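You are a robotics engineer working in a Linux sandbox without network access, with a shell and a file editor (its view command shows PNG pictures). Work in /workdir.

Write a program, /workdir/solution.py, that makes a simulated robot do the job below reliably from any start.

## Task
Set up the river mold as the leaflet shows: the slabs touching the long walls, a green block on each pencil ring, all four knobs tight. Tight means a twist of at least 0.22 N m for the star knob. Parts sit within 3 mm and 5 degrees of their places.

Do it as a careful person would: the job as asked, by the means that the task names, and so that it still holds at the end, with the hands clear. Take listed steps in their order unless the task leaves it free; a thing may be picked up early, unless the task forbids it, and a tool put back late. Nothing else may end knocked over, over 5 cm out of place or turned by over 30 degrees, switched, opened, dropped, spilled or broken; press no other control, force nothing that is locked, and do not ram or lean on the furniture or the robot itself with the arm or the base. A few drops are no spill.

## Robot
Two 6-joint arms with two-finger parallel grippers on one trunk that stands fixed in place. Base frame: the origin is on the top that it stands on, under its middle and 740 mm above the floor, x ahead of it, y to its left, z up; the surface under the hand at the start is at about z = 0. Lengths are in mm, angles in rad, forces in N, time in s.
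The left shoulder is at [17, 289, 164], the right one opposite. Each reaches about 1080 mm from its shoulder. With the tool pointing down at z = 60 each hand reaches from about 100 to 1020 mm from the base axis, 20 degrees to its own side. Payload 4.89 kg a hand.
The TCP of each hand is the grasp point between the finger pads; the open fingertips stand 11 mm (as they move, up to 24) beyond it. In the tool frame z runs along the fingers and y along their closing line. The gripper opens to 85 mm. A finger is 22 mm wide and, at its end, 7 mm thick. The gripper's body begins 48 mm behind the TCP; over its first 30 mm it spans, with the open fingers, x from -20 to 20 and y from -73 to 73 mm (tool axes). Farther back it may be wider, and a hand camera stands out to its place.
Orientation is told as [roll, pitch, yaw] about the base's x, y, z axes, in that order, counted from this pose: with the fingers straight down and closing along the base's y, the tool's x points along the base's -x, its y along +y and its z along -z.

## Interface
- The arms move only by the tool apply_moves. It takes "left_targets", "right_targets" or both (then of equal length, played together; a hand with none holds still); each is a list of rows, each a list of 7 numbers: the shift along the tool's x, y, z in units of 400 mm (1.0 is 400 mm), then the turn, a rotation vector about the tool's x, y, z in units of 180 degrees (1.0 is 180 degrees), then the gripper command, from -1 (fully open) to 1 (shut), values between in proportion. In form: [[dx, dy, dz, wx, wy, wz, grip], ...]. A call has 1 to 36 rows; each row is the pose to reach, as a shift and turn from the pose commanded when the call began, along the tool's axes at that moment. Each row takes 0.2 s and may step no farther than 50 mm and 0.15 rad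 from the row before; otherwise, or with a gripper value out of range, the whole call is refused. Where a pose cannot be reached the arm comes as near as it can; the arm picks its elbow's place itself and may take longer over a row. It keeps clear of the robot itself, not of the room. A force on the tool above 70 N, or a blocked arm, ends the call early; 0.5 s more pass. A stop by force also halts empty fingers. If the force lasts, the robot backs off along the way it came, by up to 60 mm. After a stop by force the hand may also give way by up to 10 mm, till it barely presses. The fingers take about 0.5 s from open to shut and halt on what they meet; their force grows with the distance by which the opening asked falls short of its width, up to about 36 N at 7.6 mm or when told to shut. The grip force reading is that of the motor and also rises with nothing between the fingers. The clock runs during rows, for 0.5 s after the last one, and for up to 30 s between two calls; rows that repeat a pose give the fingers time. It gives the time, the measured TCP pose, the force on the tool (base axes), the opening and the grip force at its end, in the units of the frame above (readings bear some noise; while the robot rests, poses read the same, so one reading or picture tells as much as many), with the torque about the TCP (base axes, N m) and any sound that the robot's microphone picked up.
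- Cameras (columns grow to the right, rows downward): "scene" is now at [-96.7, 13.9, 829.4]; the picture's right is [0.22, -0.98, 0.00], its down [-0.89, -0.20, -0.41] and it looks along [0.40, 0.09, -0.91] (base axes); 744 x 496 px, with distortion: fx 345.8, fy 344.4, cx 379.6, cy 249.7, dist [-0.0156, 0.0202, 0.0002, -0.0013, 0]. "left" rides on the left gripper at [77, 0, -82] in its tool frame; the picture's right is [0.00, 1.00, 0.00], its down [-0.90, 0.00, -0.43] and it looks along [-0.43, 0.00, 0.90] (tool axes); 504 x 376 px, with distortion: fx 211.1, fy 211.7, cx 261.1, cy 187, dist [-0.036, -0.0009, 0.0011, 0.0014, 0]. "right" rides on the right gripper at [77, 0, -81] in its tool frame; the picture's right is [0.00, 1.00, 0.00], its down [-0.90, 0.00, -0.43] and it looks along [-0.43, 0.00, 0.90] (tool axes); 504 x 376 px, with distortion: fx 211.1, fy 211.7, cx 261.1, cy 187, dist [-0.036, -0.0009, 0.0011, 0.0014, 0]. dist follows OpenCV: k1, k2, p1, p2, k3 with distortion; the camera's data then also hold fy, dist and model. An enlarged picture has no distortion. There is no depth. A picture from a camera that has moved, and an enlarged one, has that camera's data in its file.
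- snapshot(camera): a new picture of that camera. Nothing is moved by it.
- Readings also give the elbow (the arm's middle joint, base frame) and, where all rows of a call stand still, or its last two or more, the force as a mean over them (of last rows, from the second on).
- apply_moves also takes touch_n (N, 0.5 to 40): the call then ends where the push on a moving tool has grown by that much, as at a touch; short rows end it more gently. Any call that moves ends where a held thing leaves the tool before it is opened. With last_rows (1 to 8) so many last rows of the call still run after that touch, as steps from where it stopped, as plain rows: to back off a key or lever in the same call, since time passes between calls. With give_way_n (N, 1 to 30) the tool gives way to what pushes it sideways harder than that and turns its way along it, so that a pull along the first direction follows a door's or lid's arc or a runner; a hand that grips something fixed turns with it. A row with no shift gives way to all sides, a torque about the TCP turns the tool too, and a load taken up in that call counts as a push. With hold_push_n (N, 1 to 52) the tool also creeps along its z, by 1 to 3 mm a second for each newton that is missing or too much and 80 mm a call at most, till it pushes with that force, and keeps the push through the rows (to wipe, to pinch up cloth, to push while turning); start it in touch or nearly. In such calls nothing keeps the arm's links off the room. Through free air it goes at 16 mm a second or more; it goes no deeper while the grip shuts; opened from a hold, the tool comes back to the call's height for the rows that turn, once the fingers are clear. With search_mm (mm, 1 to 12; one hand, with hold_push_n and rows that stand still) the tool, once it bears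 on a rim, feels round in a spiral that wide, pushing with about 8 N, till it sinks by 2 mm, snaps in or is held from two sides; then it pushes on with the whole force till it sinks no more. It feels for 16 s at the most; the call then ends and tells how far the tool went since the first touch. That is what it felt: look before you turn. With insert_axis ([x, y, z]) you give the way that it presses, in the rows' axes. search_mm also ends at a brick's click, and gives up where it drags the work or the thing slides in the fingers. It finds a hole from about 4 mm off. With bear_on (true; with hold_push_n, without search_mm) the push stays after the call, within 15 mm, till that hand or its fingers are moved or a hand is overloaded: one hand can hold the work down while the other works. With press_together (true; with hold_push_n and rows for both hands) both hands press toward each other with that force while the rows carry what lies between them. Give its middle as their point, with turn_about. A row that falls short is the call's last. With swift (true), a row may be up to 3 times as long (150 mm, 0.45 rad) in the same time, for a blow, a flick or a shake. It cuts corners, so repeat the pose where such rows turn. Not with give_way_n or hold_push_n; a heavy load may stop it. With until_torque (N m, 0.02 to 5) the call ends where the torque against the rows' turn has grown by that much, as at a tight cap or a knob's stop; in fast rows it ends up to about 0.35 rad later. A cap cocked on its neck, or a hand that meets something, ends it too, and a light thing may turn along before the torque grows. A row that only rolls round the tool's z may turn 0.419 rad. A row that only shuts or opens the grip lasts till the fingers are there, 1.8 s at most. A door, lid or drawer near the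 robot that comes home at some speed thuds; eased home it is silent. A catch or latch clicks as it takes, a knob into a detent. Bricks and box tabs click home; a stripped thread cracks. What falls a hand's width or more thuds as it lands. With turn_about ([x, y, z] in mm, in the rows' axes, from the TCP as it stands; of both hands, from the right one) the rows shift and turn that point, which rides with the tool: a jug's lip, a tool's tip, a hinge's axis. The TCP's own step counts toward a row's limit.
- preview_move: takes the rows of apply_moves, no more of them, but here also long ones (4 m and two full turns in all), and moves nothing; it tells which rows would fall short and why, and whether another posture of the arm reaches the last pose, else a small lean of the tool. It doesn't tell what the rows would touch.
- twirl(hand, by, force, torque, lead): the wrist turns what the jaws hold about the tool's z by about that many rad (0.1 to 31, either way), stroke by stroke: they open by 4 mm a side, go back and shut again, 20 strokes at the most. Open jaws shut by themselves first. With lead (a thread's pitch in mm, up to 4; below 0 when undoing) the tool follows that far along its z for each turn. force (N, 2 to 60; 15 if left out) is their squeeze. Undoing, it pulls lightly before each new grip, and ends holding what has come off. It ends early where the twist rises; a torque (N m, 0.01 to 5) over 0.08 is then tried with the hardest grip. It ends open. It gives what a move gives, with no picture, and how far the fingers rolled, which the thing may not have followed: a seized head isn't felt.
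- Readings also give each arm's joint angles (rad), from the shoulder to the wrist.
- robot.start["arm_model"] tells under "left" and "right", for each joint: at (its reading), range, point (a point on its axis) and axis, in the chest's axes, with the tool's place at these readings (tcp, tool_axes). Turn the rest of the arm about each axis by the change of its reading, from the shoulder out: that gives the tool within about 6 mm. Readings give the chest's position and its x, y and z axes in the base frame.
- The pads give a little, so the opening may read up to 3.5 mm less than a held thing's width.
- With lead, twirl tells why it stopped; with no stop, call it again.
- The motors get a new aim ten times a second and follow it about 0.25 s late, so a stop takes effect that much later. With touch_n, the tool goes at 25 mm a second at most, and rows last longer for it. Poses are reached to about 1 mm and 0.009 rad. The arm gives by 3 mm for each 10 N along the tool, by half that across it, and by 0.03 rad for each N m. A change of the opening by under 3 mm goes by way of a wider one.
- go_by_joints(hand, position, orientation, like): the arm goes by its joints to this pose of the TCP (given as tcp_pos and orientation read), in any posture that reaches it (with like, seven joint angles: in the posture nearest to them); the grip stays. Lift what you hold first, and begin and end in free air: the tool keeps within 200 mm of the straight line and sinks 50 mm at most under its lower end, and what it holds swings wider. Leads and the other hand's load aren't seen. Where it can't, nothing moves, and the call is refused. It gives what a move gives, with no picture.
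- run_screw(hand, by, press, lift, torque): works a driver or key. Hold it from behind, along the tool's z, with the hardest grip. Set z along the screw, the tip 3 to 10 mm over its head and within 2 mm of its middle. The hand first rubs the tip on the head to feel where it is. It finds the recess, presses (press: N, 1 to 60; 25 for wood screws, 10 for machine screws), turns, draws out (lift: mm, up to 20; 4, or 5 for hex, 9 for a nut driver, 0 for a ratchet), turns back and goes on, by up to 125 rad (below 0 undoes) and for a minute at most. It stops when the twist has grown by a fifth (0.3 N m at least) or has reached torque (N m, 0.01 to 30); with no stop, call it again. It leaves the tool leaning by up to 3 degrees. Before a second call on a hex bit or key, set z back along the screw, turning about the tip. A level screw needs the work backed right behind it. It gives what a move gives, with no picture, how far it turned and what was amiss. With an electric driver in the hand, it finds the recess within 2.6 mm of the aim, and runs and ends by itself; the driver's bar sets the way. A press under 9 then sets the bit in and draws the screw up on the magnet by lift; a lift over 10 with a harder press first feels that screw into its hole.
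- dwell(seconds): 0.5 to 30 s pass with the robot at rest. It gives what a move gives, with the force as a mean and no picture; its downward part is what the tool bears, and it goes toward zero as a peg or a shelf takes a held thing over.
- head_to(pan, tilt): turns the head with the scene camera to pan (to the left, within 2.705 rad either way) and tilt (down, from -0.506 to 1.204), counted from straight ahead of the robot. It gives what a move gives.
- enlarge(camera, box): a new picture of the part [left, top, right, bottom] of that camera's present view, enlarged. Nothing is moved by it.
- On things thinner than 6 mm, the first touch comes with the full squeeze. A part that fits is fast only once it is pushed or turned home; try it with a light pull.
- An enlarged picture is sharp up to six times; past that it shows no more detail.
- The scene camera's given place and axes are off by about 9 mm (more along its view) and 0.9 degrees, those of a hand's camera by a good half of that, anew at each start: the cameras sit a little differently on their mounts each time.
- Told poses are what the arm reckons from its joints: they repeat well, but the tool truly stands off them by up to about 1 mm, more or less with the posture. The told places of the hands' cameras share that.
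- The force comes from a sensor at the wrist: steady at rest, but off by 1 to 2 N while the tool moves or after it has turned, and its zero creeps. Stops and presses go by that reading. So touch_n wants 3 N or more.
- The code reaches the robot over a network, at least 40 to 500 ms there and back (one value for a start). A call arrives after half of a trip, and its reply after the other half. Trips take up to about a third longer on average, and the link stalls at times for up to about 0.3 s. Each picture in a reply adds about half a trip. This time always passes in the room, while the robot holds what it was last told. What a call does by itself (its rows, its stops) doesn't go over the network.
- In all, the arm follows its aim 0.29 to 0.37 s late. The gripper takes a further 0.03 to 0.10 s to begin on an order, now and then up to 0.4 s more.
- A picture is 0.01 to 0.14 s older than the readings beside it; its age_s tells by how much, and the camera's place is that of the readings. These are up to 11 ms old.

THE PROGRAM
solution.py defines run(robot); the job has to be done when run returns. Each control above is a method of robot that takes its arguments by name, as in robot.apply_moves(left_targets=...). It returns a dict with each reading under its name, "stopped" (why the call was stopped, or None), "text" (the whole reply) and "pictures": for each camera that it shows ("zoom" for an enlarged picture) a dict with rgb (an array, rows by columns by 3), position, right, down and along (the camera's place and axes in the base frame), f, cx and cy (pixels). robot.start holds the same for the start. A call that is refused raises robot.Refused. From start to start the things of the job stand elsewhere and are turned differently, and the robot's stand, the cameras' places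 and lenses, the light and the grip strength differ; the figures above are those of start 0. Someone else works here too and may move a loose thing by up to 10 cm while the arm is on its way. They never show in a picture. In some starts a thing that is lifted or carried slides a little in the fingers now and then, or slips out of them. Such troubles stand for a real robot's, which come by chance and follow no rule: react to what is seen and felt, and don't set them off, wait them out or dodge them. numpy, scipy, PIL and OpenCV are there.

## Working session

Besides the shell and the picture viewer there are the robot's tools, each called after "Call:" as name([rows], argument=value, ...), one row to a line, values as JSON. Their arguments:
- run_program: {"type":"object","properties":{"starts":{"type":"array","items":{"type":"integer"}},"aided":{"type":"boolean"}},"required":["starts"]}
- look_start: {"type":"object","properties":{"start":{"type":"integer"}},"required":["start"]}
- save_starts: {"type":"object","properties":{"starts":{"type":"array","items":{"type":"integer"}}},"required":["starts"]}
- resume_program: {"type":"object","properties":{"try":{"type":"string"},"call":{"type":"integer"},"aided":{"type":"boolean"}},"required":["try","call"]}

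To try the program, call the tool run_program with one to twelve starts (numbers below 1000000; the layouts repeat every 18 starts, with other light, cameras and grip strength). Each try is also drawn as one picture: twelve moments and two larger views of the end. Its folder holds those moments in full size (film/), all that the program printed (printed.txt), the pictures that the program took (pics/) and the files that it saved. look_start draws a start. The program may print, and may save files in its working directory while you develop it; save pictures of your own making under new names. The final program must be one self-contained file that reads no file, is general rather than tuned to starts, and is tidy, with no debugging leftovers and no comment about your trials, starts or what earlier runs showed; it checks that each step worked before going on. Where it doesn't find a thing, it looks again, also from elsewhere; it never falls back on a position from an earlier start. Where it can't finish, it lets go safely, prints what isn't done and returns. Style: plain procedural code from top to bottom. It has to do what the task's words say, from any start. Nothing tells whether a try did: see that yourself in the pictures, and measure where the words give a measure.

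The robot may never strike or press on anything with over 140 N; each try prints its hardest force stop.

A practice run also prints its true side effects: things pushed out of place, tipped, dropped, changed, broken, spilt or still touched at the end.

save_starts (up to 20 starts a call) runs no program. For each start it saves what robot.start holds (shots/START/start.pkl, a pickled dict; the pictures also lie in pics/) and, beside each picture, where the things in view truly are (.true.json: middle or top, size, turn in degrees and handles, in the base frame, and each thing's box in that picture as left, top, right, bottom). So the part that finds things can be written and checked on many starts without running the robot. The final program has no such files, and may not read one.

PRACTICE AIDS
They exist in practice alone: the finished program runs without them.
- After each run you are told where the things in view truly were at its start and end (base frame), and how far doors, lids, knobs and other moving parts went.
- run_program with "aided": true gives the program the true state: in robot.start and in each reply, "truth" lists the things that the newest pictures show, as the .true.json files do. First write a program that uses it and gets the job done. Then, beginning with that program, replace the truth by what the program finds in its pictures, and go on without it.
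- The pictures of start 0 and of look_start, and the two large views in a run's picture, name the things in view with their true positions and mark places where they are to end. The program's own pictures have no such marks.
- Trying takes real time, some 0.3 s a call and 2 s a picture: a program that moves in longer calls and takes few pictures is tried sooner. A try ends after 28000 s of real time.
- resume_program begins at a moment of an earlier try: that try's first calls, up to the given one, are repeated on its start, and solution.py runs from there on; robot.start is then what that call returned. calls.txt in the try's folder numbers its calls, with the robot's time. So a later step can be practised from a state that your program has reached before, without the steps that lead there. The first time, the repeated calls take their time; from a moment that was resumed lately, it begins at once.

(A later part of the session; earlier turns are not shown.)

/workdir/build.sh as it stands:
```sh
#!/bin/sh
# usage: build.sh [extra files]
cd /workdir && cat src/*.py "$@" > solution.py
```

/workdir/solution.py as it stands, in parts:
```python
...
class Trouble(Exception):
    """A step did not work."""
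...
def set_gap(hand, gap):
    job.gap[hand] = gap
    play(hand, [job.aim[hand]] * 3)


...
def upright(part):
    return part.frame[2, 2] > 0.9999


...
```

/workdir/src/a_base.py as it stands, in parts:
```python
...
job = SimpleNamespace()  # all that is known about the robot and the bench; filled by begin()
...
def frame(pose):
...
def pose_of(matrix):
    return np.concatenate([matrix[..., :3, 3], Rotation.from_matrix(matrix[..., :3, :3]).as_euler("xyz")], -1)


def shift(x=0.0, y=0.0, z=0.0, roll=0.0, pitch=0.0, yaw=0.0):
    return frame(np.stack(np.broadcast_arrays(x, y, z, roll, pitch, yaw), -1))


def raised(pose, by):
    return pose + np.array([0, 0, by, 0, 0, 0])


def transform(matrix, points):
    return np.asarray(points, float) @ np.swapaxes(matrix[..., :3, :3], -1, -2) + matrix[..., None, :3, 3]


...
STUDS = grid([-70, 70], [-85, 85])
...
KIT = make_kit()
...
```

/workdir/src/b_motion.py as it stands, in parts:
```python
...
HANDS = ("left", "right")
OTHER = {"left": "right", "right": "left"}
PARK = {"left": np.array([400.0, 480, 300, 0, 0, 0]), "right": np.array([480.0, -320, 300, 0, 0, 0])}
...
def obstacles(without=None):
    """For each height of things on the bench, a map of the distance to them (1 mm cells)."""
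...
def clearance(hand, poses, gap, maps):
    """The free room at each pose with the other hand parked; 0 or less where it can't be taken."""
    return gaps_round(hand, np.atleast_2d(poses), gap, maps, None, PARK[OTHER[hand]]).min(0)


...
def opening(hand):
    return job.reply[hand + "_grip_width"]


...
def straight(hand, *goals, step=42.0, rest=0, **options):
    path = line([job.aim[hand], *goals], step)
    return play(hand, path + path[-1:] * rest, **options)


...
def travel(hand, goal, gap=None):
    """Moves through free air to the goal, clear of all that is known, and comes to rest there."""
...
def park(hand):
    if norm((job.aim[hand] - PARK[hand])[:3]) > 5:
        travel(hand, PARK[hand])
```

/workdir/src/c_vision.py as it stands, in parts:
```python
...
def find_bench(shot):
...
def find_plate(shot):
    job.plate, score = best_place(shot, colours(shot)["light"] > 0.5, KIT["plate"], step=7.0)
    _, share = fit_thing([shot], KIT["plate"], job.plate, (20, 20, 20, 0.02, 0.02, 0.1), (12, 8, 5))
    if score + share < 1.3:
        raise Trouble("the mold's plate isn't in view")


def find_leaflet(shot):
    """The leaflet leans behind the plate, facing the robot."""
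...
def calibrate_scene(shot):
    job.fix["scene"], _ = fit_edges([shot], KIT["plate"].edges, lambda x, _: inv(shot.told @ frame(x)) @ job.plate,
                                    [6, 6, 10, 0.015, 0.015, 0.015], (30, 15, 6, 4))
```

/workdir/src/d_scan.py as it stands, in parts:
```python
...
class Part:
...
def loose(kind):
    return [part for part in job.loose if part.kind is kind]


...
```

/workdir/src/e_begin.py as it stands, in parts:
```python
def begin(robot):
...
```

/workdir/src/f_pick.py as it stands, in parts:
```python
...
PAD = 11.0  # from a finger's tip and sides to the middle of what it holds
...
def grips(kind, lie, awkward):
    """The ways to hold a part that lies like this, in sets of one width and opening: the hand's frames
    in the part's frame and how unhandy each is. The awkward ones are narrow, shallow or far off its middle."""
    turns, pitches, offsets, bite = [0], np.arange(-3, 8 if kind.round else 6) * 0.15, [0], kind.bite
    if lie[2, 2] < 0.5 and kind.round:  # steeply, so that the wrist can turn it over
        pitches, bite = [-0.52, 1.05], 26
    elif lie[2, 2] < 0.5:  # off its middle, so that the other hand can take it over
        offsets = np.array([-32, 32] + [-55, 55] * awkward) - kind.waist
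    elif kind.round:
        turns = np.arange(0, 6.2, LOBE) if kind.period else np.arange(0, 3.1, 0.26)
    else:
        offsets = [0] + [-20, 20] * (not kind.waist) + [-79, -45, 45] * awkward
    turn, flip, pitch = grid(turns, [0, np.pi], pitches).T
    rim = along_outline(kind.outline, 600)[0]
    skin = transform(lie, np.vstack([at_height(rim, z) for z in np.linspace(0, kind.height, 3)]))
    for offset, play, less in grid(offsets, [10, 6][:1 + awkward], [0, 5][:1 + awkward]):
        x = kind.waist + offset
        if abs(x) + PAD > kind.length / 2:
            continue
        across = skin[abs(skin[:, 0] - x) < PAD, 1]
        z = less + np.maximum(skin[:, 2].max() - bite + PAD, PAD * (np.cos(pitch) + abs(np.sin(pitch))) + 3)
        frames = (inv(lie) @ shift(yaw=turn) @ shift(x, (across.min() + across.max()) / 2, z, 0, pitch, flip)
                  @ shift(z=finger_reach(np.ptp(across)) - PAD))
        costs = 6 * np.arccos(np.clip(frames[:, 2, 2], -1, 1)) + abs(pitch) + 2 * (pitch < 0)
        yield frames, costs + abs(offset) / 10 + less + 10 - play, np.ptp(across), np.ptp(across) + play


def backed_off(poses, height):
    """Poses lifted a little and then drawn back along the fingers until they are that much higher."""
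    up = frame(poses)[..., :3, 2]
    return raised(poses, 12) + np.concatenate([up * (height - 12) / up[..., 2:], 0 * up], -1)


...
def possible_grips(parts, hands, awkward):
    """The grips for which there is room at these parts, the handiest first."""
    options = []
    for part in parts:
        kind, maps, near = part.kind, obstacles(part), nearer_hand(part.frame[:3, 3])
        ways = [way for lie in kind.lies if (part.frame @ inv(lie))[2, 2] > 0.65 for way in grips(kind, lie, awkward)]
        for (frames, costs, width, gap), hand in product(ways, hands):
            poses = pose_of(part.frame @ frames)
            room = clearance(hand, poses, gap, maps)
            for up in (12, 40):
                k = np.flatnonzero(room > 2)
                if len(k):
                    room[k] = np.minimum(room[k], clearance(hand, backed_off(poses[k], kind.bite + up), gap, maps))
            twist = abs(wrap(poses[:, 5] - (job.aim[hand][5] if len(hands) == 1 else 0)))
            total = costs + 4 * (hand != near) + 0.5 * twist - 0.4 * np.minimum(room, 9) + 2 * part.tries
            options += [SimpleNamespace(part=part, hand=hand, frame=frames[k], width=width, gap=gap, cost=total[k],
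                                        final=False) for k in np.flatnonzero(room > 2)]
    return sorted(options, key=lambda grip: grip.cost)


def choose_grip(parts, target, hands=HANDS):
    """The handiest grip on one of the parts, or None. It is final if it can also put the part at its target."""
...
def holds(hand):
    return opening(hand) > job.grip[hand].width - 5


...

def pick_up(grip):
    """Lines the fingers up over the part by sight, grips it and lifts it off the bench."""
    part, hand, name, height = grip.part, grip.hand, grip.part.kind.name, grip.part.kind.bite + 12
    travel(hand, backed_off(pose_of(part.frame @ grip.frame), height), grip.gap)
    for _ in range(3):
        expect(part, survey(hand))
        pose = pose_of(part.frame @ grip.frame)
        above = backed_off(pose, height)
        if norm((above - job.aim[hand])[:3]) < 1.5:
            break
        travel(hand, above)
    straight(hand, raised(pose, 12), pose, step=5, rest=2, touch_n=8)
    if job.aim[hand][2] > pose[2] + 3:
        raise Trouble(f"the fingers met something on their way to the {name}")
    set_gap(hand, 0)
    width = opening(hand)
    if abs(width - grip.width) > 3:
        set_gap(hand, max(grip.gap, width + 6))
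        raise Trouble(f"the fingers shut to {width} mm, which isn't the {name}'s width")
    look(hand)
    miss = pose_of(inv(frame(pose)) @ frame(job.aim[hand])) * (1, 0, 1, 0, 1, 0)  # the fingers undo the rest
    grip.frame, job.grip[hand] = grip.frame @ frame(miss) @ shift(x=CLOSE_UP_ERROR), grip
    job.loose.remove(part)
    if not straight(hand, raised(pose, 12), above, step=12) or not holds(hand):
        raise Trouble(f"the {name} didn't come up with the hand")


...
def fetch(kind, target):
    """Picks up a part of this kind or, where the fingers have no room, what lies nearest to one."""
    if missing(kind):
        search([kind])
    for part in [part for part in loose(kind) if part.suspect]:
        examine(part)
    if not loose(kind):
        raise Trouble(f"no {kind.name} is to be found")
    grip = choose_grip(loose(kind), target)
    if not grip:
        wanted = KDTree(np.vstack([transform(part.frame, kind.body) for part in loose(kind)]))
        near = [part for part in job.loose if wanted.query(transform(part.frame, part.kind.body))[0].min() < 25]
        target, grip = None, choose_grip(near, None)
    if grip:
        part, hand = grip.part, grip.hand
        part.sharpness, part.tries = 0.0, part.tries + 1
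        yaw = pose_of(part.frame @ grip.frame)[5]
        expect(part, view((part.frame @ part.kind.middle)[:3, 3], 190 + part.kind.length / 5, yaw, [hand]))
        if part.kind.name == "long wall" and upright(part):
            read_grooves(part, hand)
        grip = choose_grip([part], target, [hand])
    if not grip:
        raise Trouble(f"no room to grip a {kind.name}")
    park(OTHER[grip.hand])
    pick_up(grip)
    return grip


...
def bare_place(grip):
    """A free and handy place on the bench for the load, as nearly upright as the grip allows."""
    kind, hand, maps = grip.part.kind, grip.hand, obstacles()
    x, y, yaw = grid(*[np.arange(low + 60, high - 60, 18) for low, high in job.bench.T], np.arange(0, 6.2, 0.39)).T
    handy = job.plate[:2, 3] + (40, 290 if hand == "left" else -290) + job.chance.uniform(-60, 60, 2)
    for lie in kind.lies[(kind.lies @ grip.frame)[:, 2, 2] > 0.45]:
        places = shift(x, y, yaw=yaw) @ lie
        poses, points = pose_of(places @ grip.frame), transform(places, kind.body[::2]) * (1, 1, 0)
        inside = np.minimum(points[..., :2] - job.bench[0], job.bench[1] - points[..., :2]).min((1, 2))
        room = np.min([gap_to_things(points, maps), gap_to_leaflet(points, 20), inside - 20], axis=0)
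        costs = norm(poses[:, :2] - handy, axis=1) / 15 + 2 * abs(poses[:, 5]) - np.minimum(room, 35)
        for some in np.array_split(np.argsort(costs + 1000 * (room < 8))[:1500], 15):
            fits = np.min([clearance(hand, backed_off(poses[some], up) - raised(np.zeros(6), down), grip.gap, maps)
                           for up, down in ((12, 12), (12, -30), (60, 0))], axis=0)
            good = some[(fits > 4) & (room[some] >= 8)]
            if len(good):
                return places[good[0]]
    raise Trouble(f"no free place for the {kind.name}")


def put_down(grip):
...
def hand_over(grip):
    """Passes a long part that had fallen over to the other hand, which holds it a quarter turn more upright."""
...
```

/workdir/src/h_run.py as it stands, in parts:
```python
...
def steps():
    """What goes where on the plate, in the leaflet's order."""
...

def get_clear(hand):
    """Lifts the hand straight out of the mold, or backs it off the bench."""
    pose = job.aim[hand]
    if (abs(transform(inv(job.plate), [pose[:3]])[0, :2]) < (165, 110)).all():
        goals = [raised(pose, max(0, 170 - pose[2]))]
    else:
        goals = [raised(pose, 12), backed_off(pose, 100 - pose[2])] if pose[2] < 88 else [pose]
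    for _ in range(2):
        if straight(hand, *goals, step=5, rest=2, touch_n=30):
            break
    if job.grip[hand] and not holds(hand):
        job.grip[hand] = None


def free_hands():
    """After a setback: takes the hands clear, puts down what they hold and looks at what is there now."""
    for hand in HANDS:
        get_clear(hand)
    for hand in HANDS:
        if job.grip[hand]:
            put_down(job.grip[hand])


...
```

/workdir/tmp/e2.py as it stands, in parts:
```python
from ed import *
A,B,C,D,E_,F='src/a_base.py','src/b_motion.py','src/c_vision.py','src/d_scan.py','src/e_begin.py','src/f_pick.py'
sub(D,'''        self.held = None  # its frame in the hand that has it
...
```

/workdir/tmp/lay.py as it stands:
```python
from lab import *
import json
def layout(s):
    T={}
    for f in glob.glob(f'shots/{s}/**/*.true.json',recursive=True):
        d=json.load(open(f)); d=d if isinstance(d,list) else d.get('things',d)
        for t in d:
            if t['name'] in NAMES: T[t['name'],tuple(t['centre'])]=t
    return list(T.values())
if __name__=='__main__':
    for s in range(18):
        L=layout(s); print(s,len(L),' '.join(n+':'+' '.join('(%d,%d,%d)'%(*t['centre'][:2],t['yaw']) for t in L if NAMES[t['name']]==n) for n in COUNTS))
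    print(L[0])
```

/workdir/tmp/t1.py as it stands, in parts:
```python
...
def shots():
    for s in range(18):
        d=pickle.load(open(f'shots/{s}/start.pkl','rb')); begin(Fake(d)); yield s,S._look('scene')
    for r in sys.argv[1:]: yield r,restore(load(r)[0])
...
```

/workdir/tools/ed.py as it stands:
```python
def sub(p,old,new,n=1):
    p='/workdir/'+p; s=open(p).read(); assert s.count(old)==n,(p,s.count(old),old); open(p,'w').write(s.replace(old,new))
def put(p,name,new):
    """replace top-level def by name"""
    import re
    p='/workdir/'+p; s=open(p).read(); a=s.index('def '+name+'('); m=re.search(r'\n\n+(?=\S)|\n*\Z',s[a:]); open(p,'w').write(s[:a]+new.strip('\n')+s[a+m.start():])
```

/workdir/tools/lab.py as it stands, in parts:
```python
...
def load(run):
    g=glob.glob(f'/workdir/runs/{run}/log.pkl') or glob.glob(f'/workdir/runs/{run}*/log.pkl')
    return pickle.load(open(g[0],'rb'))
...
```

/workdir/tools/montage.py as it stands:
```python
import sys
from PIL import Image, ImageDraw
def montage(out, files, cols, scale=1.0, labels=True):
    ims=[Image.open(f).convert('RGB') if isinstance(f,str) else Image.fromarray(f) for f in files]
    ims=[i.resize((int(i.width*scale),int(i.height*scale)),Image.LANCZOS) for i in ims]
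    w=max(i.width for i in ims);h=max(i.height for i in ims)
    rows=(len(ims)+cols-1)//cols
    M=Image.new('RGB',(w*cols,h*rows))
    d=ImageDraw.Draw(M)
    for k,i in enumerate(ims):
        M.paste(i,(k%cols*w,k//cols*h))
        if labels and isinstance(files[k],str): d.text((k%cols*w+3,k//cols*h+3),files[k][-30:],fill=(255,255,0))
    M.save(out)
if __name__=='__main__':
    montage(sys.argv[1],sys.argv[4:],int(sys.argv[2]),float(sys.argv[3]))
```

```bash
cd /workdir && cat > tmp/e4.py <<'E'
from ed import *
F='src/f_pick.py'; H='src/h_run.py'
sub(F,'''            total = costs + 4 * (hand != near) + 0.5 * twist - 0.4 * np.minimum(room, 9) + 2 * part.tries
''','''            total = costs + 4 * (hand != near) + 0.5 * twist - 0.4 * np.minimum(room, 9)
            total += part.tries * job.chance.uniform(0, 1.5, len(total))  # so that no failure repeats for ever
''')
sub(F,'''        part.sharpness, part.tries = 0.0, part.tries + 1
        yaw = pose_of(part.frame @ grip.frame)[5]
''','''        part.sharpness, yaw = 0.0, pose_of(part.frame @ grip.frame)[5]
''')
sub(F,'''    travel(hand, backed_off(pose_of(part.frame @ grip.frame), height), grip.gap)
''','''    part.tries += 1
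    park(OTHER[hand])
    travel(hand, backed_off(pose_of(part.frame @ grip.frame), height), grip.gap)
''')
sub(F,'''    park(OTHER[grip.hand])
    pick_up(grip)''','''    pick_up(grip)''')
put(H,'get_clear','''def get_clear(hand):
    """Lifts the hand straight out of the mold, or backs it off the bench."""
    pose = job.aim[hand]
    over_mold = (abs(transform(inv(job.plate), [pose[:3]])[0, :2]) < (165, 110)).all()
    rise = (170 if over_mold else 100) - pose[2]
    goals = [raised(pose, rise)] if over_mold else [raised(pose, 12), backed_off(pose, rise)]
    if rise > 12 and not straight(hand, *goals, step=5, rest=2, touch_n=30):
        straight(hand, goals[-1], step=5, rest=2, touch_n=30)
    if job.grip[hand] and not holds(hand):
        job.grip[hand] = None
''')
sub(H,'takes the hands clear, puts down what they hold and looks at what is there now.','takes the hands clear and puts down what they hold.')
E
./py tmp/e4.py; ./build.sh; cat > tmp/t8.py <<'E'
# offline planning over layouts, with put-downs and fallen parts
from lab import *
from lay import layout
import os; V=os.environ.get('V')
class Fake:
    def __init__(s,d): s.start=d
    def snapshot(s,camera): return s.start
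def fplay(hand,path,**k):
    job.aim[hand]=path[-1].copy(); job.reply[hand+'_grip_width']=job.gap[hand] or job.w; return True
def flower(hand,pose,*a): job.aim[hand]=pose.copy(); return 0
S.play=fplay; S.lower=flower; S.check_hold=lambda *a:0
rlook=S.look; S.look=S.survey=lambda *a:None
def grab(c):
    p,h,g=c.part,c.hand,c.frame; P=pose_of(p.frame@g); park(OTHER[h])
    travel(h,backed_off(P,p.kind.bite+12),c.gap); job.loose.remove(p); job.grip[h]=c; job.gap[h]=0; job.w=c.width
def reset(loose):
    job.loose=[Part(p.kind,p.frame.copy()) for p in loose]; job.aim={h:PARK[h].copy() for h in HANDS}; job.grip=dict.fromkeys(HANDS); job.gap=dict.fromkeys(HANDS,85)
for s in map(int,sys.argv[1:]):
    d=pickle.load(open(f'shots/{s}/start.pkl','rb')); begin(Fake(d)); shot=rlook('scene'); find_bench(shot); find_plate(shot)
    job.plate=shift(368,91-50*(s==14),yaw=np.pi/2); calibrate_scene(shot); find_bench(shot); find_leaflet(shot)
    job.plate_for=dict.fromkeys(HANDS,job.plate); job.w=0; job.rings=[shift(x,y*53/85,38) for x,y in STUDS]
    base=[Part(p.kind,p.frame@shift(yaw=-np.pi/2*p.kind.round)) for p in map(from_truth,layout(s))]
    t=time.time(); out=[]; done=set()
    for name,T in steps():
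        kind=KIT[name]; reset(base); fin=job.plate@T@shift(y=19*(name=='slab'))
        if not loose(kind): job.placed.append(Part(kind,fin)); continue
        c=choose_grip(loose(kind),T); i=job.loose.index(c.part)
        for li in [0]+([1] if 'wall' in name or name not in done else [])+[3]*(name=='knob' and name not in done):
            if li==0 and name in done and c.final: continue
            try:
                reset(base); p=job.loose[i]; p.frame=p.frame@kind.lies[li]; c=choose_grip([p],T); msg=f'{name} {li} '
                if not c: out.append(msg+'NOGRIP'); continue
                msg+=c.hand[0]+' '; grab(c); msg+=str(pp(job.aim[c.hand]).round())
                if c.frame[2,2]<.3 and not kind.round: hand_over(c); msg+=' H'+str(pp(job.aim[c.hand]).round())+str(pp(c.frame)[[0,4,5]].round())
                put_down(c); msg+=' D'+str(pp(p.frame).round())
                if V: out.append(msg)
            except Trouble as e: out.append(msg+' TROUBLE '+str(e))
        done.add(name); base.pop(i); job.placed.append(Part(kind,fin))
    print(s,round(time.time()-t),*out,sep='\n   ' if out else ' ',flush=True)
E
V=1 ./py tmp/t8.py 0 2 | sed 's/  */ /g'
```

```text
Traceback (most recent call last):
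  File "/workdir/tmp/t8.py", line 33, in <module>
    msg+=c.hand[0]+' '; grab(c); msg+=str(pp(job.aim[c.hand]).round())
                                          ^^
NameError: name 'pp' is not defined. Did you mean: 'np'?
```

```bash
cd /workdir && cat >> tools/lab.py <<'E'
def pp(T):
    p = pose_of(T) if np.ndim(T) == 2 else np.array(T); return np.r_[p[:3], np.degrees(p[3:])]
np.set_printoptions(suppress=True, precision=2, linewidth=200)
E
V=1 ./py tmp/t8.py 0 2 | sed 's/  */ /g'
```

```text
0
 35
 long wall 0 l [327. 514. 80. 0. 0. 5.] D[462. 502. 0. 0. 0. 0.]
 long wall 1 l [359. 517. 57. 0. 0. 5.] TROUBLE the other hand didn't get hold of the long wall
 long wall 1 l [395. 632. 57. 0. 0. 20.] TROUBLE the other hand didn't get hold of the long wall
 short wall 0 r [519. -74. 80. 0. 0. 85.] D[ 462. -344. 0. 0. 0. 0.]
 short wall 1 NOGRIP
 short wall 1 r [ 224. -120. 57. 0. 0. 88.] TROUBLE the other hand didn't get hold of the short wall
 slab 0 l [433. 422. 53. 0. 0. -5.] D[354. 412. 0. 0. 0. 0.]
 slab 1 l [436. 414. 99. 0. 0. -5.] TROUBLE the other hand didn't get hold of the slab
 block 0 r [ 422. -126. 59. 0. 0. -1.] D[ 408. -164. 0. 0. 0. -137.]
 block 1 r [ 410. -138. 59. -0. -30. 45.] D[ 384. -164. 15. -179. 90. 0.]
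 bar 0 r [ 428. -290. 49. 0. 0. 3.] D[ 444. -308. 0. 0. 0. 0.]
 bar 1 r [ 396. -292. 62. 0. 0. 3.] TROUBLE the other hand didn't get hold of the bar
 knob 0 r [ 609. -327. 54. 0. 0. 1.] D[ 390. -164. 0. 0. 0. -70.]
 knob 1 r [ 606. -312. 59. 0. -30. -76.] D[ 398. -182. 19. -0. 90. 0.]
 knob 3 r [ 606. -312. 55. 0. -30. -76.] D[ 399. -150. 19. -25. -90. 0.]
2
 33
 long wall 0 l [514. 469. 80. 0. 0. 4.] D[426. 488. 0. 0. 0. 0.]
 long wall 1 l [546. 471. 57. 0. 0. 4.] TROUBLE the other hand didn't get hold of the long wall
 long wall 1 l [457. 611. 57. 0. 0. -8.] TROUBLE the other hand didn't get hold of the long wall
 short wall 0 r [ 345. -186. 80. 0. 0. -13.] D[ 408. -196. 0. 0. 0. 0.]
 short wall 1 r [ 314. -179. 57. 0. 0. -13.] TROUBLE the other hand didn't get hold of the short wall
 short wall 1 NOGRIP
 slab 0 l [389. 401. 53. 0. 0. -1.] D[354. 416. 0. 0. 0. 0.]
 slab 1 l [393. 393. 99. 0. 0. -1.] TROUBLE the other hand didn't get hold of the slab
 slab 0 l [237. 304. 52. 0. 26. 17.] D[282. 362. 0. 0. 0. 0.]
 block 0 r [226. 93. 59. 0. 0. 0.] D[ 372. -178. 0. 0. 0. 112.]
 block 1 NOGRIP
 bar 0 r [ 349. -332. 49. 0. 0. 3.] D[ 390. -250. 0. 0. 0. 67.]
 bar 1 r [ 317. -334. 62. 0. 0. 3.] TROUBLE the other hand didn't get hold of the bar
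 knob 0 r [ 305. -261. 54. 0. 0. 8.] D[ 426. -178. 0. 0. 0. -159.]
 knob 1 r [ 317. -255. 59. 0. -30. -146.] D[ 362. -196. 19. -0. 90. 0.]
 knob 3 r [ 317. -255. 55. 0. -30. -146.] D[ 399. -218. 19. -25. -90. 0.]/workdir/tmp/t8.py:35: UserWarning: Gimbal lock detected. Setting third angle to zero since it is not possible to uniquely determine all angles.
  put_down(c); msg+=' D'+str(pp(p.frame).round())
```

```bash
cd /workdir && cat > tmp/t10.py <<'E'
exec(open('/workdir/tmp/t8.py').read().split('for s in map')[0])
s=0
d=pickle.load(open(f'shots/{s}/start.pkl','rb')); begin(Fake(d)); shot=rlook('scene'); find_bench(shot); find_plate(shot)
job.plate=shift(368,91,yaw=np.pi/2); calibrate_scene(shot); find_bench(shot); find_leaflet(shot); job.aim={h:PARK[h].copy() for h in HANDS}
for pitch in (1.05,.95,-.52,-.62):
    print(pitch,why('right',[[400,-170,24,0,pitch,y] for y in np.arange(-3,3.1,.5)],40,obstacles()))
k=KIT['block']
for fr,c,w,g in grips(k,k.lies[1],False): print([pp(f).round() for f in k.lies[1]@fr],c,fr[:,2,2])
E
./py tmp/t10.py
```

```text
1.05 [('allowed', -100.0), ('self', -48.4), ('allowed', -100.0), ('low', 7.7), ('low', 7.7), ('low', 7.7), ('armleaf', -11.2), ('armleaf', -24.6), ('things', 0.0), ('gown', -6.0), ('gown', -31.0), ('gown', 1.6), ('low', -27.5)]
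0.95 [('allowed', -100.0), ('self', -33.3), ('self', -11.2), ('armroom', 17.2), ('low', 18.8), ('low', 18.8), ('armleaf', -10.9), ('armleaf', -4.1), ('things', 9.9), ('gown', -3.7), ('gown', -20.9), ('things', 11.6), ('low', 0.0)]
-0.52 [('allowed', -100.0), ('things', 28.8), ('things', 22.0), ('things', 22.0), ('things', 22.0), ('things', 31.1), ('armroom', 43.1), ('self', 36.6), ('self', 39.4), ('armroom', 42.3), ('armroom', 43.1), ('armroom', 43.1), ('armroom', 43.1)]
-0.62 [('allowed', -100.0), ('things', 21.4), ('things', 9.1), ('things', 9.1), ('things', 9.1), ('things', 23.8), ('armroom', 43.1), ('self', 20.9), ('self', 21.5), ('armroom', 37.8), ('armroom', 40.5), ('armroom', 43.1), ('leaf', 42.5)]
[array([ -6.,  -0.,  29.,   0., -30.,   0.]), array([11., -0., 24.,  0., 60.,  0.]), array([  6.,  -0.,  29.,   0., -30., 180.]), array([-11.,   0.,  24.,   0.,  60., 180.])] [15.06  4.17  8.82 16.77] [-0.5   0.87  0.5  -0.87]
```

```bash
cd /workdir && cat > tmp/e5.py <<'E'
from ed import *
F='src/f_pick.py'
sub(F,'[-0.52, 1.05], 26','[-0.62, 0.95], 26')
sub(F,'''        for some in np.array_split(np.argsort(costs + 1000 * (room < 8))[:1500], 15):
            fits = np.min([clearance(hand, backed_off(poses[some], up) - raised(np.zeros(6), down), grip.gap, maps)
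                           for up, down in ((12, 12), (12, -30), (60, 0))], axis=0)
            good = some[(fits > 4) & (room[some] >= 8)]
            if len(good):
                return places[good[0]]
''','''        order = np.argsort(costs + 1000 * (room < 8))[:np.count_nonzero(room >= 8)]
        for good in np.array_split(order, 100):
            for way in (poses, raised(poses, 45), backed_off(poses, 60)):
                good = good[clearance(hand, way[good], grip.gap, maps) > 4] if len(good) else good
            if len(good):
                return places[good[0]]
''')
sub(F,'''        for good in np.array_split(order, 100):
            for way in (poses, raised(poses, 45), backed_off(poses, 60)):
''','''        ways = poses, raised(poses, 45), backed_off(poses, 60)
        for good in np.array_split(order, 100):
            for way in ways:
''')
sub('tmp/t8.py',"hand_over(c);","job.w=np.ptp(kind.outline[abs(kind.outline[:,0]-28)<(12 if name=='slab' else 999),1]); hand_over(c);")
E
./py tmp/e5.py; ./build.sh; V=1 ./py tmp/t8.py 0 2>/dev/null | sed 's/  */ /g' & ./py tmp/t8.py 1 3 5 2>/dev/null | sed 's/  */ /g'; wait
```

```text
0
 44
 long wall 0 l [327. 514. 80. 0. 0. 5.] D[462. 502. 0. 0. 0. 0.]
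 long wall 1 l [359. 517. 57. 0. 0. 5.] H[400. 415. 128. 45. 0. 30.][-20. 0. 0.] D[ 480. -182. 0. 0. 0. 0.]
 long wall 1 l [395. 632. 57. 0. 0. 20.] H[428. 323. 128. -45. 0. 180.][ 20. 0. 180.] D[ 138. -164. 0. 0. 0. 134.]
 short wall 0 r [519. -74. 80. 0. 0. 85.] D[ 408. -182. 0. 0. 0. 0.]
 short wall 1 NOGRIP
 short wall 1 r [ 224. -120. 57. 0. 0. 88.] H[328. -41. 128. -45. 0. -0.][-20. 0. 180.] D[336. 502. 0. 0. 0. 179.]
 slab 0 l [433. 422. 53. 0. 0. -5.] D[426. 394. 0. 0. 0. 0.]
 slab 1 l [436. 414. 99. 0. 0. -5.] TROUBLE the other hand didn't get hold of the slab
 block 0 r [ 422. -126. 59. 0. 0. -1.] D[ 408. -164. 0. 0. 0. -137.]
 block 1 r [ 408. -140. 58. 0. -36. 45.] D[ 492. -146. 15. -179. 90. 0.]
 bar 0 r [ 428. -290. 49. 0. 0. 3.] D[ 444. -308. 0. 0. 0. 0.]
 bar 1 r [ 396. -292. 62. 0. 0. 3.] H[ 384. -157. 124. 45. 0. -150.][20. 0. 0.] D[390. 376. 0. 0. 0. 0.]
 knob 0 r [ 609. -327. 54. 0. 0. 1.] D[ 426. -182. 0. 0. 0. -70.]
 knob 1 r [ 606. -309. 58. 0. -36. -76.] D[ 362. -182. 19. -0. 90. 0.]
 knob 3 r [ 606. -309. 55. -0. -36. -76.] D[ 382. -200. 19. 0. -90. 0.]
1
 42
 slab 1 l [360. 317. 99. 0. 0. -0.] TROUBLE the other hand didn't get hold of the slab
3
 43
 slab 1 l [405. 310. 99. 0. 0. 0.] TROUBLE the other hand didn't get hold of the slab
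 block 1 NOGRIP
5
 44
 long wall 1 l [558. 487. 57. 0. 0. 4.] H[388. 323. 128. 45. 0. 0.][-20. 0. 0.] TROUBLE no way for the right hand to [178. -83. 103.]
 slab 1 l [315. 315. 99. 0. 0. 0.] TROUBLE the other hand didn't get hold of the slab
```

```bash
cd /workdir && cat > tmp/e6.py <<'E'
from ed import *
F='src/f_pick.py'
sub(F,'''        pitches, bite = [-0.62, 0.95], 26
''','''        pitches, offsets, bite = [-0.62, 0.95], [lie[0, 2] * (19 - kind.height / 2)], 26
''')
sub(F,'if abs(x) + PAD > kind.length / 2:','if abs(x) + 5 > kind.length / 2:')
E
./py tmp/e6.py; ./build.sh; V=1 ./py tmp/t8.py 0 2>/dev/null | sed 's/  */ /g' | grep -E 'block|knob' & ./py tmp/t8.py 7 2>/dev/null | sed 's/  */ /g'; wait
cat > tools/x2.py <<'E'
# recovery test: tips the first part of each kind over on purpose
TIPPED = set(); _install = install
def install(grip, target):
    name, h = grip.part.kind.name, grip.hand
    if name in TIPPED or name in ('slab', 'bar'): 
        if grip.part.kind.round: put_down(grip); return
        return _install(grip, target)
    TIPPED.add(name); print('TIP', name)
    if grip.part.kind.round:
        pose = pose_of(bare_place(grip) @ grip.frame); pose[2] = 45; pose[3:5] = 1.15, 0
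        travel(h, np.r_[pose[:2], 120, 0, 0, pose[5]])
        for yaw in np.arange(-1.5, 3, .3):
            pose[5] = yaw
            if clearance(h, pose, 60, obstacles())[0] > 8: break
        travel(h, pose)
    else:
        straight(h, pose_of(frame(job.aim[h]) @ shift(z=-48) @ shift(roll=0.6) @ shift(z=48)) - (0, 0, 18, 0, 0, 0), rest=2)
    set_gap(h, 85); job.grip[h] = None
    raise Trouble('tipped on purpose')
_steps = steps
def steps():
    all = list(_steps())
    yield from all[:4]
    yield 'block', shift(70, 53, 38)
    yield 'knob', shift(70, 85, 83)
_choose = choose_grip
def choose_grip(parts, target, hands=HANDS):
    return _choose([p for p in parts if not upright(p)] or parts, target, hands) if target is not None else _choose(parts, target, hands)
E
./build.sh tools/x2.py tools/dev.py; python -c "import ast;ast.parse(open('/workdir/solution.py').read())"
```

```text
7
 31
 slab 1 l [415. 405. 99. 0. 0. 0.] TROUBLE the other hand didn't get hold of the slab
 block 0 r [ 422. -126. 59. 0. 0. -1.] D[ 408. -164. 0. 0. 0. -137.]
 block 1 r [ 403. -145. 58. 0. -36. 45.] D[ 462. -146. 0. 0. 0. 134.]
 knob 0 r [ 609. -327. 54. 0. 0. 1.] D[ 426. -182. 0. 0. 0. -70.]
 knob 1 r [ 608. -318. 58. 0. -36. -76.] D[ 362. -182. 19. -0. 90. 0.]
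 knob 3 r [ 606. -309. 55. -0. -36. -76.] D[ 382. -200. 19. 0. -90. 0.]
```

```bash
cd /workdir && cat > tmp/e7.py <<'E'
from ed import *
F='src/f_pick.py'
sub(F,'''        costs = norm(poses[:, :2] - handy, axis=1) / 15 + 2 * abs(poses[:, 5]) - np.minimum(room, 35)
''','''        twist = abs(abs(poses[:, 5]) - 1.6 * (lie[2, 2] < 0.5))  # a lying part may be needed from its other end
        costs = norm(poses[:, :2] - handy, axis=1) / 15 + 3 * twist - np.minimum(room, 35)
''')
E
./py tmp/e7.py; ./build.sh tools/x2.py tools/dev.py
```

```text
(no output)
```

Call:
run_program(starts=[19,20,23,25,28,31], aided=true)

```text
start 19: the program crashed; ended at 94 s after 48 calls; force stops 0; side effects: none; picture: runs/015_start19/film.png
truly, at the start (base frame, mm): walnut slab middle [392.0, 317.0, 10.0], turned 180.0 degrees; long wall middle [378.0, 582.0, 22.0], turned -171.0 degrees; short wall middle [366.0, -126.0, 22.0], turned -73.0 degrees; clamp bar middle [431.0, -441.0, 7.0], turned -86.0 degrees; walnut slab middle [336.0, 419.0, 10.0], turned -4.0 degrees; long wall middle [517.0, 507.0, 22.0], turned 173.0 degrees; short wall middle [202.0, -66.0, 22.0], turned -33.0 degrees; clamp bar middle [508.0, -351.0, 7.0], turned -111.0 degrees; hold-down block middle [279.0, -225.0, 12.0], turned -48.0 degrees; hold-down block middle [489.0, -176.0, 12.0], turned -33.0 degrees; hold-down block middle [222.0, 178.0, 12.0], turned -109.0 degrees; hold-down block middle [424.0, -194.0, 12.0], turned -179.0 degrees; star knob middle [84.0, -122.0, 10.0], turned -38.0 degrees; star knob middle [178.0, -272.0, 10.0], turned -122.0 degrees; star knob middle [289.0, -359.0, 10.0], turned -89.0 degrees; star knob middle [564.0, -182.0, 10.0], turned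 22.0 degrees
truly, at the end (base frame, mm): walnut slab middle [392.0, 317.0, 10.0], turned 180.0 degrees; long wall middle [378.0, 582.0, 22.0], turned -171.0 degrees; short wall middle [366.0, -126.0, 22.0], turned -73.0 degrees; clamp bar middle [431.0, -441.0, 7.0], turned -86.0 degrees; walnut slab middle [336.0, 419.0, 10.0], turned -4.0 degrees; long wall middle [516.0, 507.0, 22.0], turned 174.0 degrees; short wall middle [202.0, -66.0, 22.0], turned -33.0 degrees; clamp bar middle [508.0, -351.0, 7.0], turned -111.0 degrees; hold-down block middle [279.0, -225.0, 12.0], turned -48.0 degrees; hold-down block middle [489.0, -176.0, 12.0], turned -33.0 degrees; hold-down block middle [222.0, 178.0, 12.0], turned -109.0 degrees; hold-down block middle [424.0, -194.0, 12.0], turned -179.0 degrees; star knob middle [84.0, -122.0, 10.0], turned -38.0 degrees; star knob middle [178.0, -272.0, 10.0], turned -122.0 degrees; star knob middle [289.0, -359.0, 10.0], turned -89.0 degrees; star knob middle [564.0, -182.0, 10.0], turned 22.0 degrees
real 139 cpu 7 pictures 21
TypeError: catching classes that do not inherit from BaseException is not allowed

Traceback (most recent call last):
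  File "solution.py", line 1447, in set_up
    return install(grip, target)
  File "solution.py", line 1572, in g
    try: return f(*a, **k)
                ~^^^^^^^^^
  File "solution.py", line 1509, in install
    raise Trouble('tipped on purpose')
<run_path>.Trouble: tipped on purpose

During handling of the above exception, another exception occurred:

Traceback (most recent call last):
  File "solution.py", line 1483, in run
    set_up(KIT[name], target)
    ~~~~~~^^^^^^^^^^^^^^^^^^^
  File "solution.py", line 1451, in set_up
    except (Trouble, job.robot.Refused) as trouble:
TypeError: catching classes that do not inherit from BaseException is not allowed

During handling of the above exception, another exception occurred:

Traceback (most recent call last):
  File "solution.py", line 1601, in run
    try: _run(Rec(robot))
         ~~~~^^^^^^^^^^^^
  File "solution.py", line 1485, in run
    except (Trouble, robot.Refused) as trouble:
TypeError: catching classes that do not inherit from BaseException is not allowed

start 20: the program crashed; ended at 99 s after 51 calls; force stops 0; side effects: none; picture: runs/015_start20/film.png
truly, at the start (base frame, mm): walnut slab middle [159.0, 273.0, 10.0], turned 17.0 degrees; long wall middle [425.0, 615.0, 22.0], turned 172.0 degrees; short wall middle [386.0, -98.0, 22.0], turned 79.0 degrees; clamp bar middle [552.0, -253.0, 7.0], turned -76.0 degrees; walnut slab middle [362.0, 393.0, 10.0], turned -1.0 degrees; long wall middle [514.0, 469.0, 22.0], turned 4.0 degrees; short wall middle [345.0, -186.0, 22.0], turned -103.0 degrees; clamp bar middle [348.0, -332.0, 7.0], turned -87.0 degrees; hold-down block middle [195.0, -25.0, 12.0], turned 63.0 degrees; hold-down block middle [231.0, 32.0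, 12.0], turned 47.0 degrees; hold-down block middle [226.0, 93.0, 12.0], turned -164.0 degrees; hold-down block middle [492.0, -377.0, 12.0], turned -171.0 degrees; star knob middle [181.0, -94.0, 10.0], turned -148.0 degrees; star knob middle [398.0, -437.0, 10.0], turned 106.0 degrees; star knob middle [305.0, -262.0, 10.0], turned -56.0 degrees; star knob middle [151.0, -224.0, 10.0], turned -119.0 degrees
truly, at the end (base frame, mm): walnut slab middle [159.0, 273.0, 10.0], turned 17.0 degrees; long wall middle [425.0, 615.0, 22.0], turned 172.0 degrees; short wall middle [386.0, -98.0, 22.0], turned 79.0 degrees; clamp bar middle [552.0, -253.0, 7.0], turned -76.0 degrees; walnut slab middle [362.0, 393.0, 10.0], turned -1.0 degrees; long wall middle [514.0, 468.0, 22.0], turned 5.0 degrees; short wall middle [345.0, -186.0, 22.0], turned -103.0 degrees; clamp bar middle [348.0, -332.0, 7.0], turned -87.0 degrees; hold-down block middle [195.0, -25.0, 12.0], turned 63.0 degrees; hold-down block middle [231.0, 32.0, 12.0], turned 47.0 degrees; hold-down block middle [226.0, 93.0, 12.0], turned -164.0 degrees; hold-down block middle [492.0, -377.0, 12.0], turned -171.0 degrees; star knob middle [181.0, -94.0, 10.0], turned -148.0 degrees; star knob middle [398.0, -437.0, 10.0], turned 106.0 degrees; star knob middle [305.0, -262.0, 10.0], turned -56.0 degrees; star knob middle [151.0, -224.0, 10.0], turned -119.0 degrees
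real 152 cpu 8 pictures 23
TypeError: catching classes that do not inherit from BaseException is not allowed

Traceback (most recent call last):
  File "solution.py", line 1447, in set_up
    return install(grip, target)
  File "solution.py", line 1572, in g
    try: return f(*a, **k)
                ~^^^^^^^^^
  File "solution.py", line 1509, in install
    raise Trouble('tipped on purpose')
<run_path>.Trouble: tipped on purpose

During handling of the above exception, another exception occurred:

Traceback (most recent call last):
  File "solution.py", line 1483, in run
    set_up(KIT[name], target)
    ~~~~~~^^^^^^^^^^^^^^^^^^^
  File "solution.py", line 1451, in set_up
    except (Trouble, job.robot.Refused) as trouble:
TypeError: catching classes that do not inherit from BaseException is not allowed

During handling of the above exception, another exception occurred:

Traceback (most recent call last):
  File "solution.py", line 1601, in run
    try: _run(Rec(robot))
         ~~~~^^^^^^^^^^^^
  File "solution.py", line 1485, in run
    except (Trouble, robot.Refused) as trouble:
TypeError: catching classes that do not inherit from BaseException is not allowed

start 23: the program crashed; ended at 69 s after 36 calls; force stops 0; side effects: none; picture: runs/015_start23/film.png
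truly, at the start (base frame, mm): walnut slab middle [283.0, 315.0, 10.0], turned 0.0 degrees; long wall middle [526.0, 485.0, 22.0], turned 4.0 degrees; short wall middle [402.0, -111.0, 22.0], turned -82.0 degrees; clamp bar middle [574.0, -256.0, 7.0], turned -86.0 degrees; walnut slab middle [354.0, 409.0, 10.0], turned 1.0 degrees; long wall middle [412.0, 574.0, 22.0], turned -170.0 degrees; short wall middle [410.0, -161.0, 22.0], turned -85.0 degrees; clamp bar middle [453.0, -327.0, 7.0], turned -90.0 degrees; hold-down block middle [498.0, 81.0, 12.0], turned -128.0 degrees; hold-down block middle [356.0, -209.0, 12.0], turned 170.0 degrees; hold-down block middle [415.0, -247.0, 12.0], turned 84.0 degrees; hold-down block middle [198.0, 104.0, 12.0], turned -125.0 degrees; star knob middle [231.0, -246.0, 10.0], turned 133.0 degrees; star knob middle [334.0, -438.0, 10.0], turned -64.0 degrees; star knob middle [420.0, -417.0, 10.0], turned -131.0 degrees; star knob middle [221.0, -314.0, 10.0], turned -134.0 degrees
truly, at the end (base frame, mm): walnut slab middle [283.0, 315.0, 10.0], turned 0.0 degrees; long wall middle [526.0, 484.0, 22.0], turned 4.0 degrees; short wall middle [402.0, -111.0, 22.0], turned -82.0 degrees; clamp bar middle [574.0, -256.0, 7.0], turned -86.0 degrees; walnut slab middle [354.0, 409.0, 10.0], turned 1.0 degrees; long wall middle [412.0, 574.0, 22.0], turned -170.0 degrees; short wall middle [410.0, -161.0, 22.0], turned -85.0 degrees; clamp bar middle [453.0, -327.0, 7.0], turned -90.0 degrees; hold-down block middle [498.0, 81.0, 12.0], turned -128.0 degrees; hold-down block middle [356.0, -209.0, 12.0], turned 170.0 degrees; hold-down block middle [415.0, -247.0, 12.0], turned 84.0 degrees; hold-down block middle [198.0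, 104.0, 12.0], turned -125.0 degrees; star knob middle [231.0, -246.0, 10.0], turned 133.0 degrees; star knob middle [334.0, -438.0, 10.0], turned -64.0 degrees; star knob middle [420.0, -417.0, 10.0], turned -131.0 degrees; star knob middle [221.0, -314.0, 10.0], turned -134.0 degrees
real 106 cpu 6 pictures 15
TypeError: catching classes that do not inherit from BaseException is not allowed

Traceback (most recent call last):
  File "solution.py", line 1447, in set_up
    return install(grip, target)
  File "solution.py", line 1572, in g
    try: return f(*a, **k)
                ~^^^^^^^^^
  File "solution.py", line 1509, in install
    raise Trouble('tipped on purpose')
<run_path>.Trouble: tipped on purpose

During handling of the above exception, another exception occurred:

Traceback (most recent call last):
  File "solution.py", line 1483, in run
    set_up(KIT[name], target)
    ~~~~~~^^^^^^^^^^^^^^^^^^^
  File "solution.py", line 1451, in set_up
    except (Trouble, job.robot.Refused) as trouble:
TypeError: catching classes that do not inherit from BaseException is not allowed

During handling of the above exception, another exception occurred:

Traceback (most recent call last):
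  File "solution.py", line 1601, in run
    try: _run(Rec(robot))
         ~~~~^^^^^^^^^^^^
  File "solution.py", line 1485, in run
    except (Trouble, robot.Refused) as trouble:
TypeError: catching classes that do not inherit from BaseException is not allowed

start 25: the program crashed; ended at 124 s after 58 calls; force stops 0; side effects: mould slab1 is still touched; picture: runs/015_start25/film.png
truly, at the start (base frame, mm): walnut slab middle [398.0, 311.0, 10.0], turned -1.0 degrees; short wall middle [166.0, -87.0, 22.0], turned -3.0 degrees; clamp bar middle [490.0, -267.0, 7.0], turned -82.0 degrees; walnut slab middle [383.0, 405.0, 10.0], turned 0.0 degrees; short wall middle [641.0, -154.0, 22.0], turned 65.0 degrees; clamp bar middle [469.0, -333.0, 7.0], turned -88.0 degrees; hold-down block middle [281.0, -151.0, 12.0], turned -109.0 degrees; hold-down block middle [331.0, -271.0, 12.0], turned -144.0 degrees; hold-down block middle [215.0, -186.0, 12.0], turned -5.0 degrees; hold-down block middle [195.0, 102.0, 12.0], turned -100.0 degrees; star knob middle [61.0, -292.0, 10.0], turned -154.0 degrees; star knob middle [68.0, -178.0, 10.0], turned -88.0 degrees; star knob middle [441.0, -137.0, 10.0], turned -126.0 degrees; leaflet middle [647.0, 148.0, 133.0], turned -90.0 degrees
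truly, at the end (base frame, mm): walnut slab middle [398.0, 311.0, 10.0], turned -1.0 degrees; long wall middle [302.0, 497.0, 22.0], turned 9.0 degrees; short wall middle [166.0, -87.0, 22.0], turned -3.0 degrees; clamp bar middle [490.0, -267.0, 7.0], turned -82.0 degrees; walnut slab middle [386.0, 399.0, 10.0], turned 2.0 degrees; long wall middle [416.0, 604.0, 22.0], turned -167.0 degrees; short wall middle [641.0, -154.0, 22.0], turned 65.0 degrees; clamp bar middle [469.0, -333.0, 7.0], turned -88.0 degrees; hold-down block middle [281.0, -151.0, 12.0], turned -109.0 degrees; hold-down block middle [331.0, -271.0, 12.0], turned -144.0 degrees; hold-down block middle [215.0, -186.0, 12.0], turned -5.0 degrees; hold-down block middle [195.0, 102.0, 12.0], turned -100.0 degrees; star knob middle [68.0, -178.0, 10.0], turned -88.0 degrees; star knob middle [441.0, -137.0, 10.0], turned -126.0 degrees; star knob middle [242.0, -391.0, 10.0], turned 145.0 degrees; label feeder middle [349.0, 832.0, 38.0], turned -90.0 degrees
real 181 cpu 11 pictures 27
TypeError: catching classes that do not inherit from BaseException is not allowed

Traceback (most recent call last):
  File "solution.py", line 1447, in set_up
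    return install(grip, target)
  File "solution.py", line 1572, in g
    try: return f(*a, **k)
                ~^^^^^^^^^
  File "solution.py", line 1509, in install
    raise Trouble('tipped on purpose')
<run_path>.Trouble: tipped on purpose

During handling of the above exception, another exception occurred:

Traceback (most recent call last):
  File "solution.py", line 1483, in run
    set_up(KIT[name], target)
    ~~~~~~^^^^^^^^^^^^^^^^^^^
  File "solution.py", line 1451, in set_up
    except (Trouble, job.robot.Refused) as trouble:
TypeError: catching classes that do not inherit from BaseException is not allowed

During handling of the above exception, another exception occurred:

Traceback (most recent call last):
  File "solution.py", line 1601, in run
    try: _run(Rec(robot))
         ~~~~^^^^^^^^^^^^
  File "solution.py", line 1485, in run
    except (Trouble, robot.Refused) as trouble:
TypeError: catching classes that do not inherit from BaseException is not allowed

start 28: the program crashed; ended at 102 s after 56 calls; force stops 0; side effects: mould slab1 is still touched; picture: runs/015_start28/film.png
truly, at the start (base frame, mm): walnut slab middle [358.0, 306.0, 10.0], turned 0.0 degrees; long wall middle [483.0, 477.0, 22.0], turned 2.0 degrees; short wall middle [161.0, 77.0, 22.0], turned 13.0 degrees; clamp bar middle [454.0, -275.0, 7.0], turned 91.0 degrees; walnut slab middle [350.0, 395.0, 10.0], turned -5.0 degrees; short wall middle [520.0, -172.0, 22.0], turned -113.0 degrees; clamp bar middle [538.0, -386.0, 7.0], turned -125.0 degrees; hold-down block middle [536.0, -92.0, 12.0], turned 109.0 degrees; hold-down block middle [309.0, -381.0, 12.0], turned 94.0 degrees; hold-down block middle [244.0, -319.0, 12.0], turned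 -85.0 degrees; star knob middle [47.0, -220.0, 10.0], turned 41.0 degrees; star knob middle [185.0, -87.0, 10.0], turned -74.0 degrees; star knob middle [390.0, -140.0, 10.0], turned -178.0 degrees; star knob middle [266.0, -202.0, 10.0], turned -152.0 degrees; leaflet middle [633.0, 164.0, 133.0], turned -95.0 degrees
truly, at the end (base frame, mm): walnut slab middle [358.0, 306.0, 10.0], turned 0.0 degrees; long wall middle [484.0, 477.0, 22.0], turned 3.0 degrees; short wall middle [161.0, 77.0, 22.0], turned 13.0 degrees; clamp bar middle [454.0, -275.0, 7.0], turned 91.0 degrees; walnut slab middle [350.0, 392.0, 10.0], turned -7.0 degrees; long wall middle [330.0, 604.0, 22.0], turned -151.0 degrees; short wall middle [520.0, -172.0, 22.0], turned -113.0 degrees; clamp bar middle [538.0, -386.0, 7.0], turned -125.0 degrees; hold-down block middle [536.0, -92.0, 12.0], turned 109.0 degrees; hold-down block middle [309.0, -381.0, 12.0], turned 94.0 degrees; hold-down block middle [244.0, -319.0, 12.0], turned -85.0 degrees; star knob middle [47.0, -220.0, 10.0], turned 41.0 degrees; star knob middle [185.0, -87.0, 10.0], turned -74.0 degrees; star knob middle [390.0, -140.0, 10.0], turned -178.0 degrees; star knob middle [266.0, -202.0, 10.0], turned -152.0 degrees; leaflet middle [633.0, 164.0, 133.0], turned -95.0 degrees
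real 161 cpu 10 pictures 27
TypeError: catching classes that do not inherit from BaseException is not allowed

Traceback (most recent call last):
  File "solution.py", line 1447, in set_up
    return install(grip, target)
  File "solution.py", line 1572, in g
    try: return f(*a, **k)
                ~^^^^^^^^^
  File "solution.py", line 1509, in install
    raise Trouble('tipped on purpose')
<run_path>.Trouble: tipped on purpose

During handling of the above exception, another exception occurred:

Traceback (most recent call last):
  File "solution.py", line 1483, in run
    set_up(KIT[name], target)
    ~~~~~~^^^^^^^^^^^^^^^^^^^
  File "solution.py", line 1451, in set_up
    except (Trouble, job.robot.Refused) as trouble:
TypeError: catching classes that do not inherit from BaseException is not allowed

During handling of the above exception, another exception occurred:

Traceback (most recent call last):
  File "solution.py", line 1601, in run
    try: _run(Rec(robot))
         ~~~~^^^^^^^^^^^^
  File "solution.py", line 1485, in run
    except (Trouble, robot.Refused) as trouble:
TypeError: catching classes that do not inherit from BaseException is not allowed

start 31: the program crashed; ended at 103 s after 50 calls; force stops 0; side effects: mould slab1 is still touched; picture: runs/015_start31/film.png
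truly, at the start (base frame, mm): walnut slab middle [345.0, 314.0, 10.0], turned 4.0 degrees; long wall middle [342.0, 480.0, 22.0], turned 2.0 degrees; short wall middle [473.0, -424.0, 22.0], turned -103.0 degrees; clamp bar middle [384.0, -273.0, 7.0], turned 76.0 degrees; walnut slab middle [422.0, 411.0, 10.0], turned 2.0 degrees; long wall middle [323.0, 601.0, 22.0], turned -6.0 degrees; short wall middle [427.0, -114.0, 22.0], turned 114.0 degrees; clamp bar middle [367.0, -355.0, 7.0], turned 94.0 degrees; hold-down block middle [142.0, -66.0, 12.0], turned -42.0 degrees; hold-down block middle [145.0, 2.0, 12.0], turned 51.0 degrees; hold-down block middle [474.0, -192.0, 12.0], turned 144.0 degrees; hold-down block middle [273.0, -183.0, 12.0], turned -77.0 degrees; star knob middle [96.0, -264.0, 10.0], turned -29.0 degrees; star knob middle [238.0, -111.0, 10.0], turned -66.0 degrees; star knob middle [176.0, -176.0, 10.0], turned 42.0 degrees; star knob middle [320.0, -430.0, 10.0], turned 7.0 degrees
truly, at the end (base frame, mm): walnut slab middle [345.0, 314.0, 10.0], turned 4.0 degrees; long wall middle [341.0, 500.0, 10.0], turned 2.0 degrees; short wall middle [473.0, -424.0, 22.0], turned -103.0 degrees; clamp bar middle [384.0, -273.0, 7.0], turned 76.0 degrees; walnut slab middle [425.0, 396.0, 10.0], turned 7.0 degrees; long wall middle [323.0, 601.0, 22.0], turned -6.0 degrees; short wall middle [427.0, -114.0, 22.0], turned 114.0 degrees; clamp bar middle [367.0, -355.0, 7.0], turned 94.0 degrees; hold-down block middle [142.0, -66.0, 12.0], turned -42.0 degrees; hold-down block middle [145.0, 2.0, 12.0], turned 51.0 degrees; hold-down block middle [474.0, -192.0, 12.0], turned 144.0 degrees; hold-down block middle [273.0, -183.0, 12.0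], turned -77.0 degrees; star knob middle [96.0, -264.0, 10.0], turned -29.0 degrees; star knob middle [238.0, -111.0, 10.0], turned -66.0 degrees; star knob middle [176.0, -176.0, 10.0], turned 42.0 degrees; star knob middle [320.0, -430.0, 10.0], turned 7.0 degrees
real 156 cpu 9 pictures 23
TypeError: catching classes that do not inherit from BaseException is not allowed

Traceback (most recent call last):
  File "solution.py", line 1447, in set_up
    return install(grip, target)
  File "solution.py", line 1572, in g
    try: return f(*a, **k)
                ~^^^^^^^^^
  File "solution.py", line 1509, in install
    raise Trouble('tipped on purpose')
<run_path>.Trouble: tipped on purpose

During handling of the above exception, another exception occurred:

Traceback (most recent call last):
  File "solution.py", line 1483, in run
    set_up(KIT[name], target)
    ~~~~~~^^^^^^^^^^^^^^^^^^^
  File "solution.py", line 1451, in set_up
    except (Trouble, job.robot.Refused) as trouble:
TypeError: catching classes that do not inherit from BaseException is not allowed

During handling of the above exception, another exception occurred:

Traceback (most recent call last):
  File "solution.py", line 1601, in run
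    try: _run(Rec(robot))
         ~~~~^^^^^^^^^^^^
  File "solution.py", line 1485, in run
    except (Trouble, robot.Refused) as trouble:
TypeError: catching classes that do not inherit from BaseException is not allowed
```

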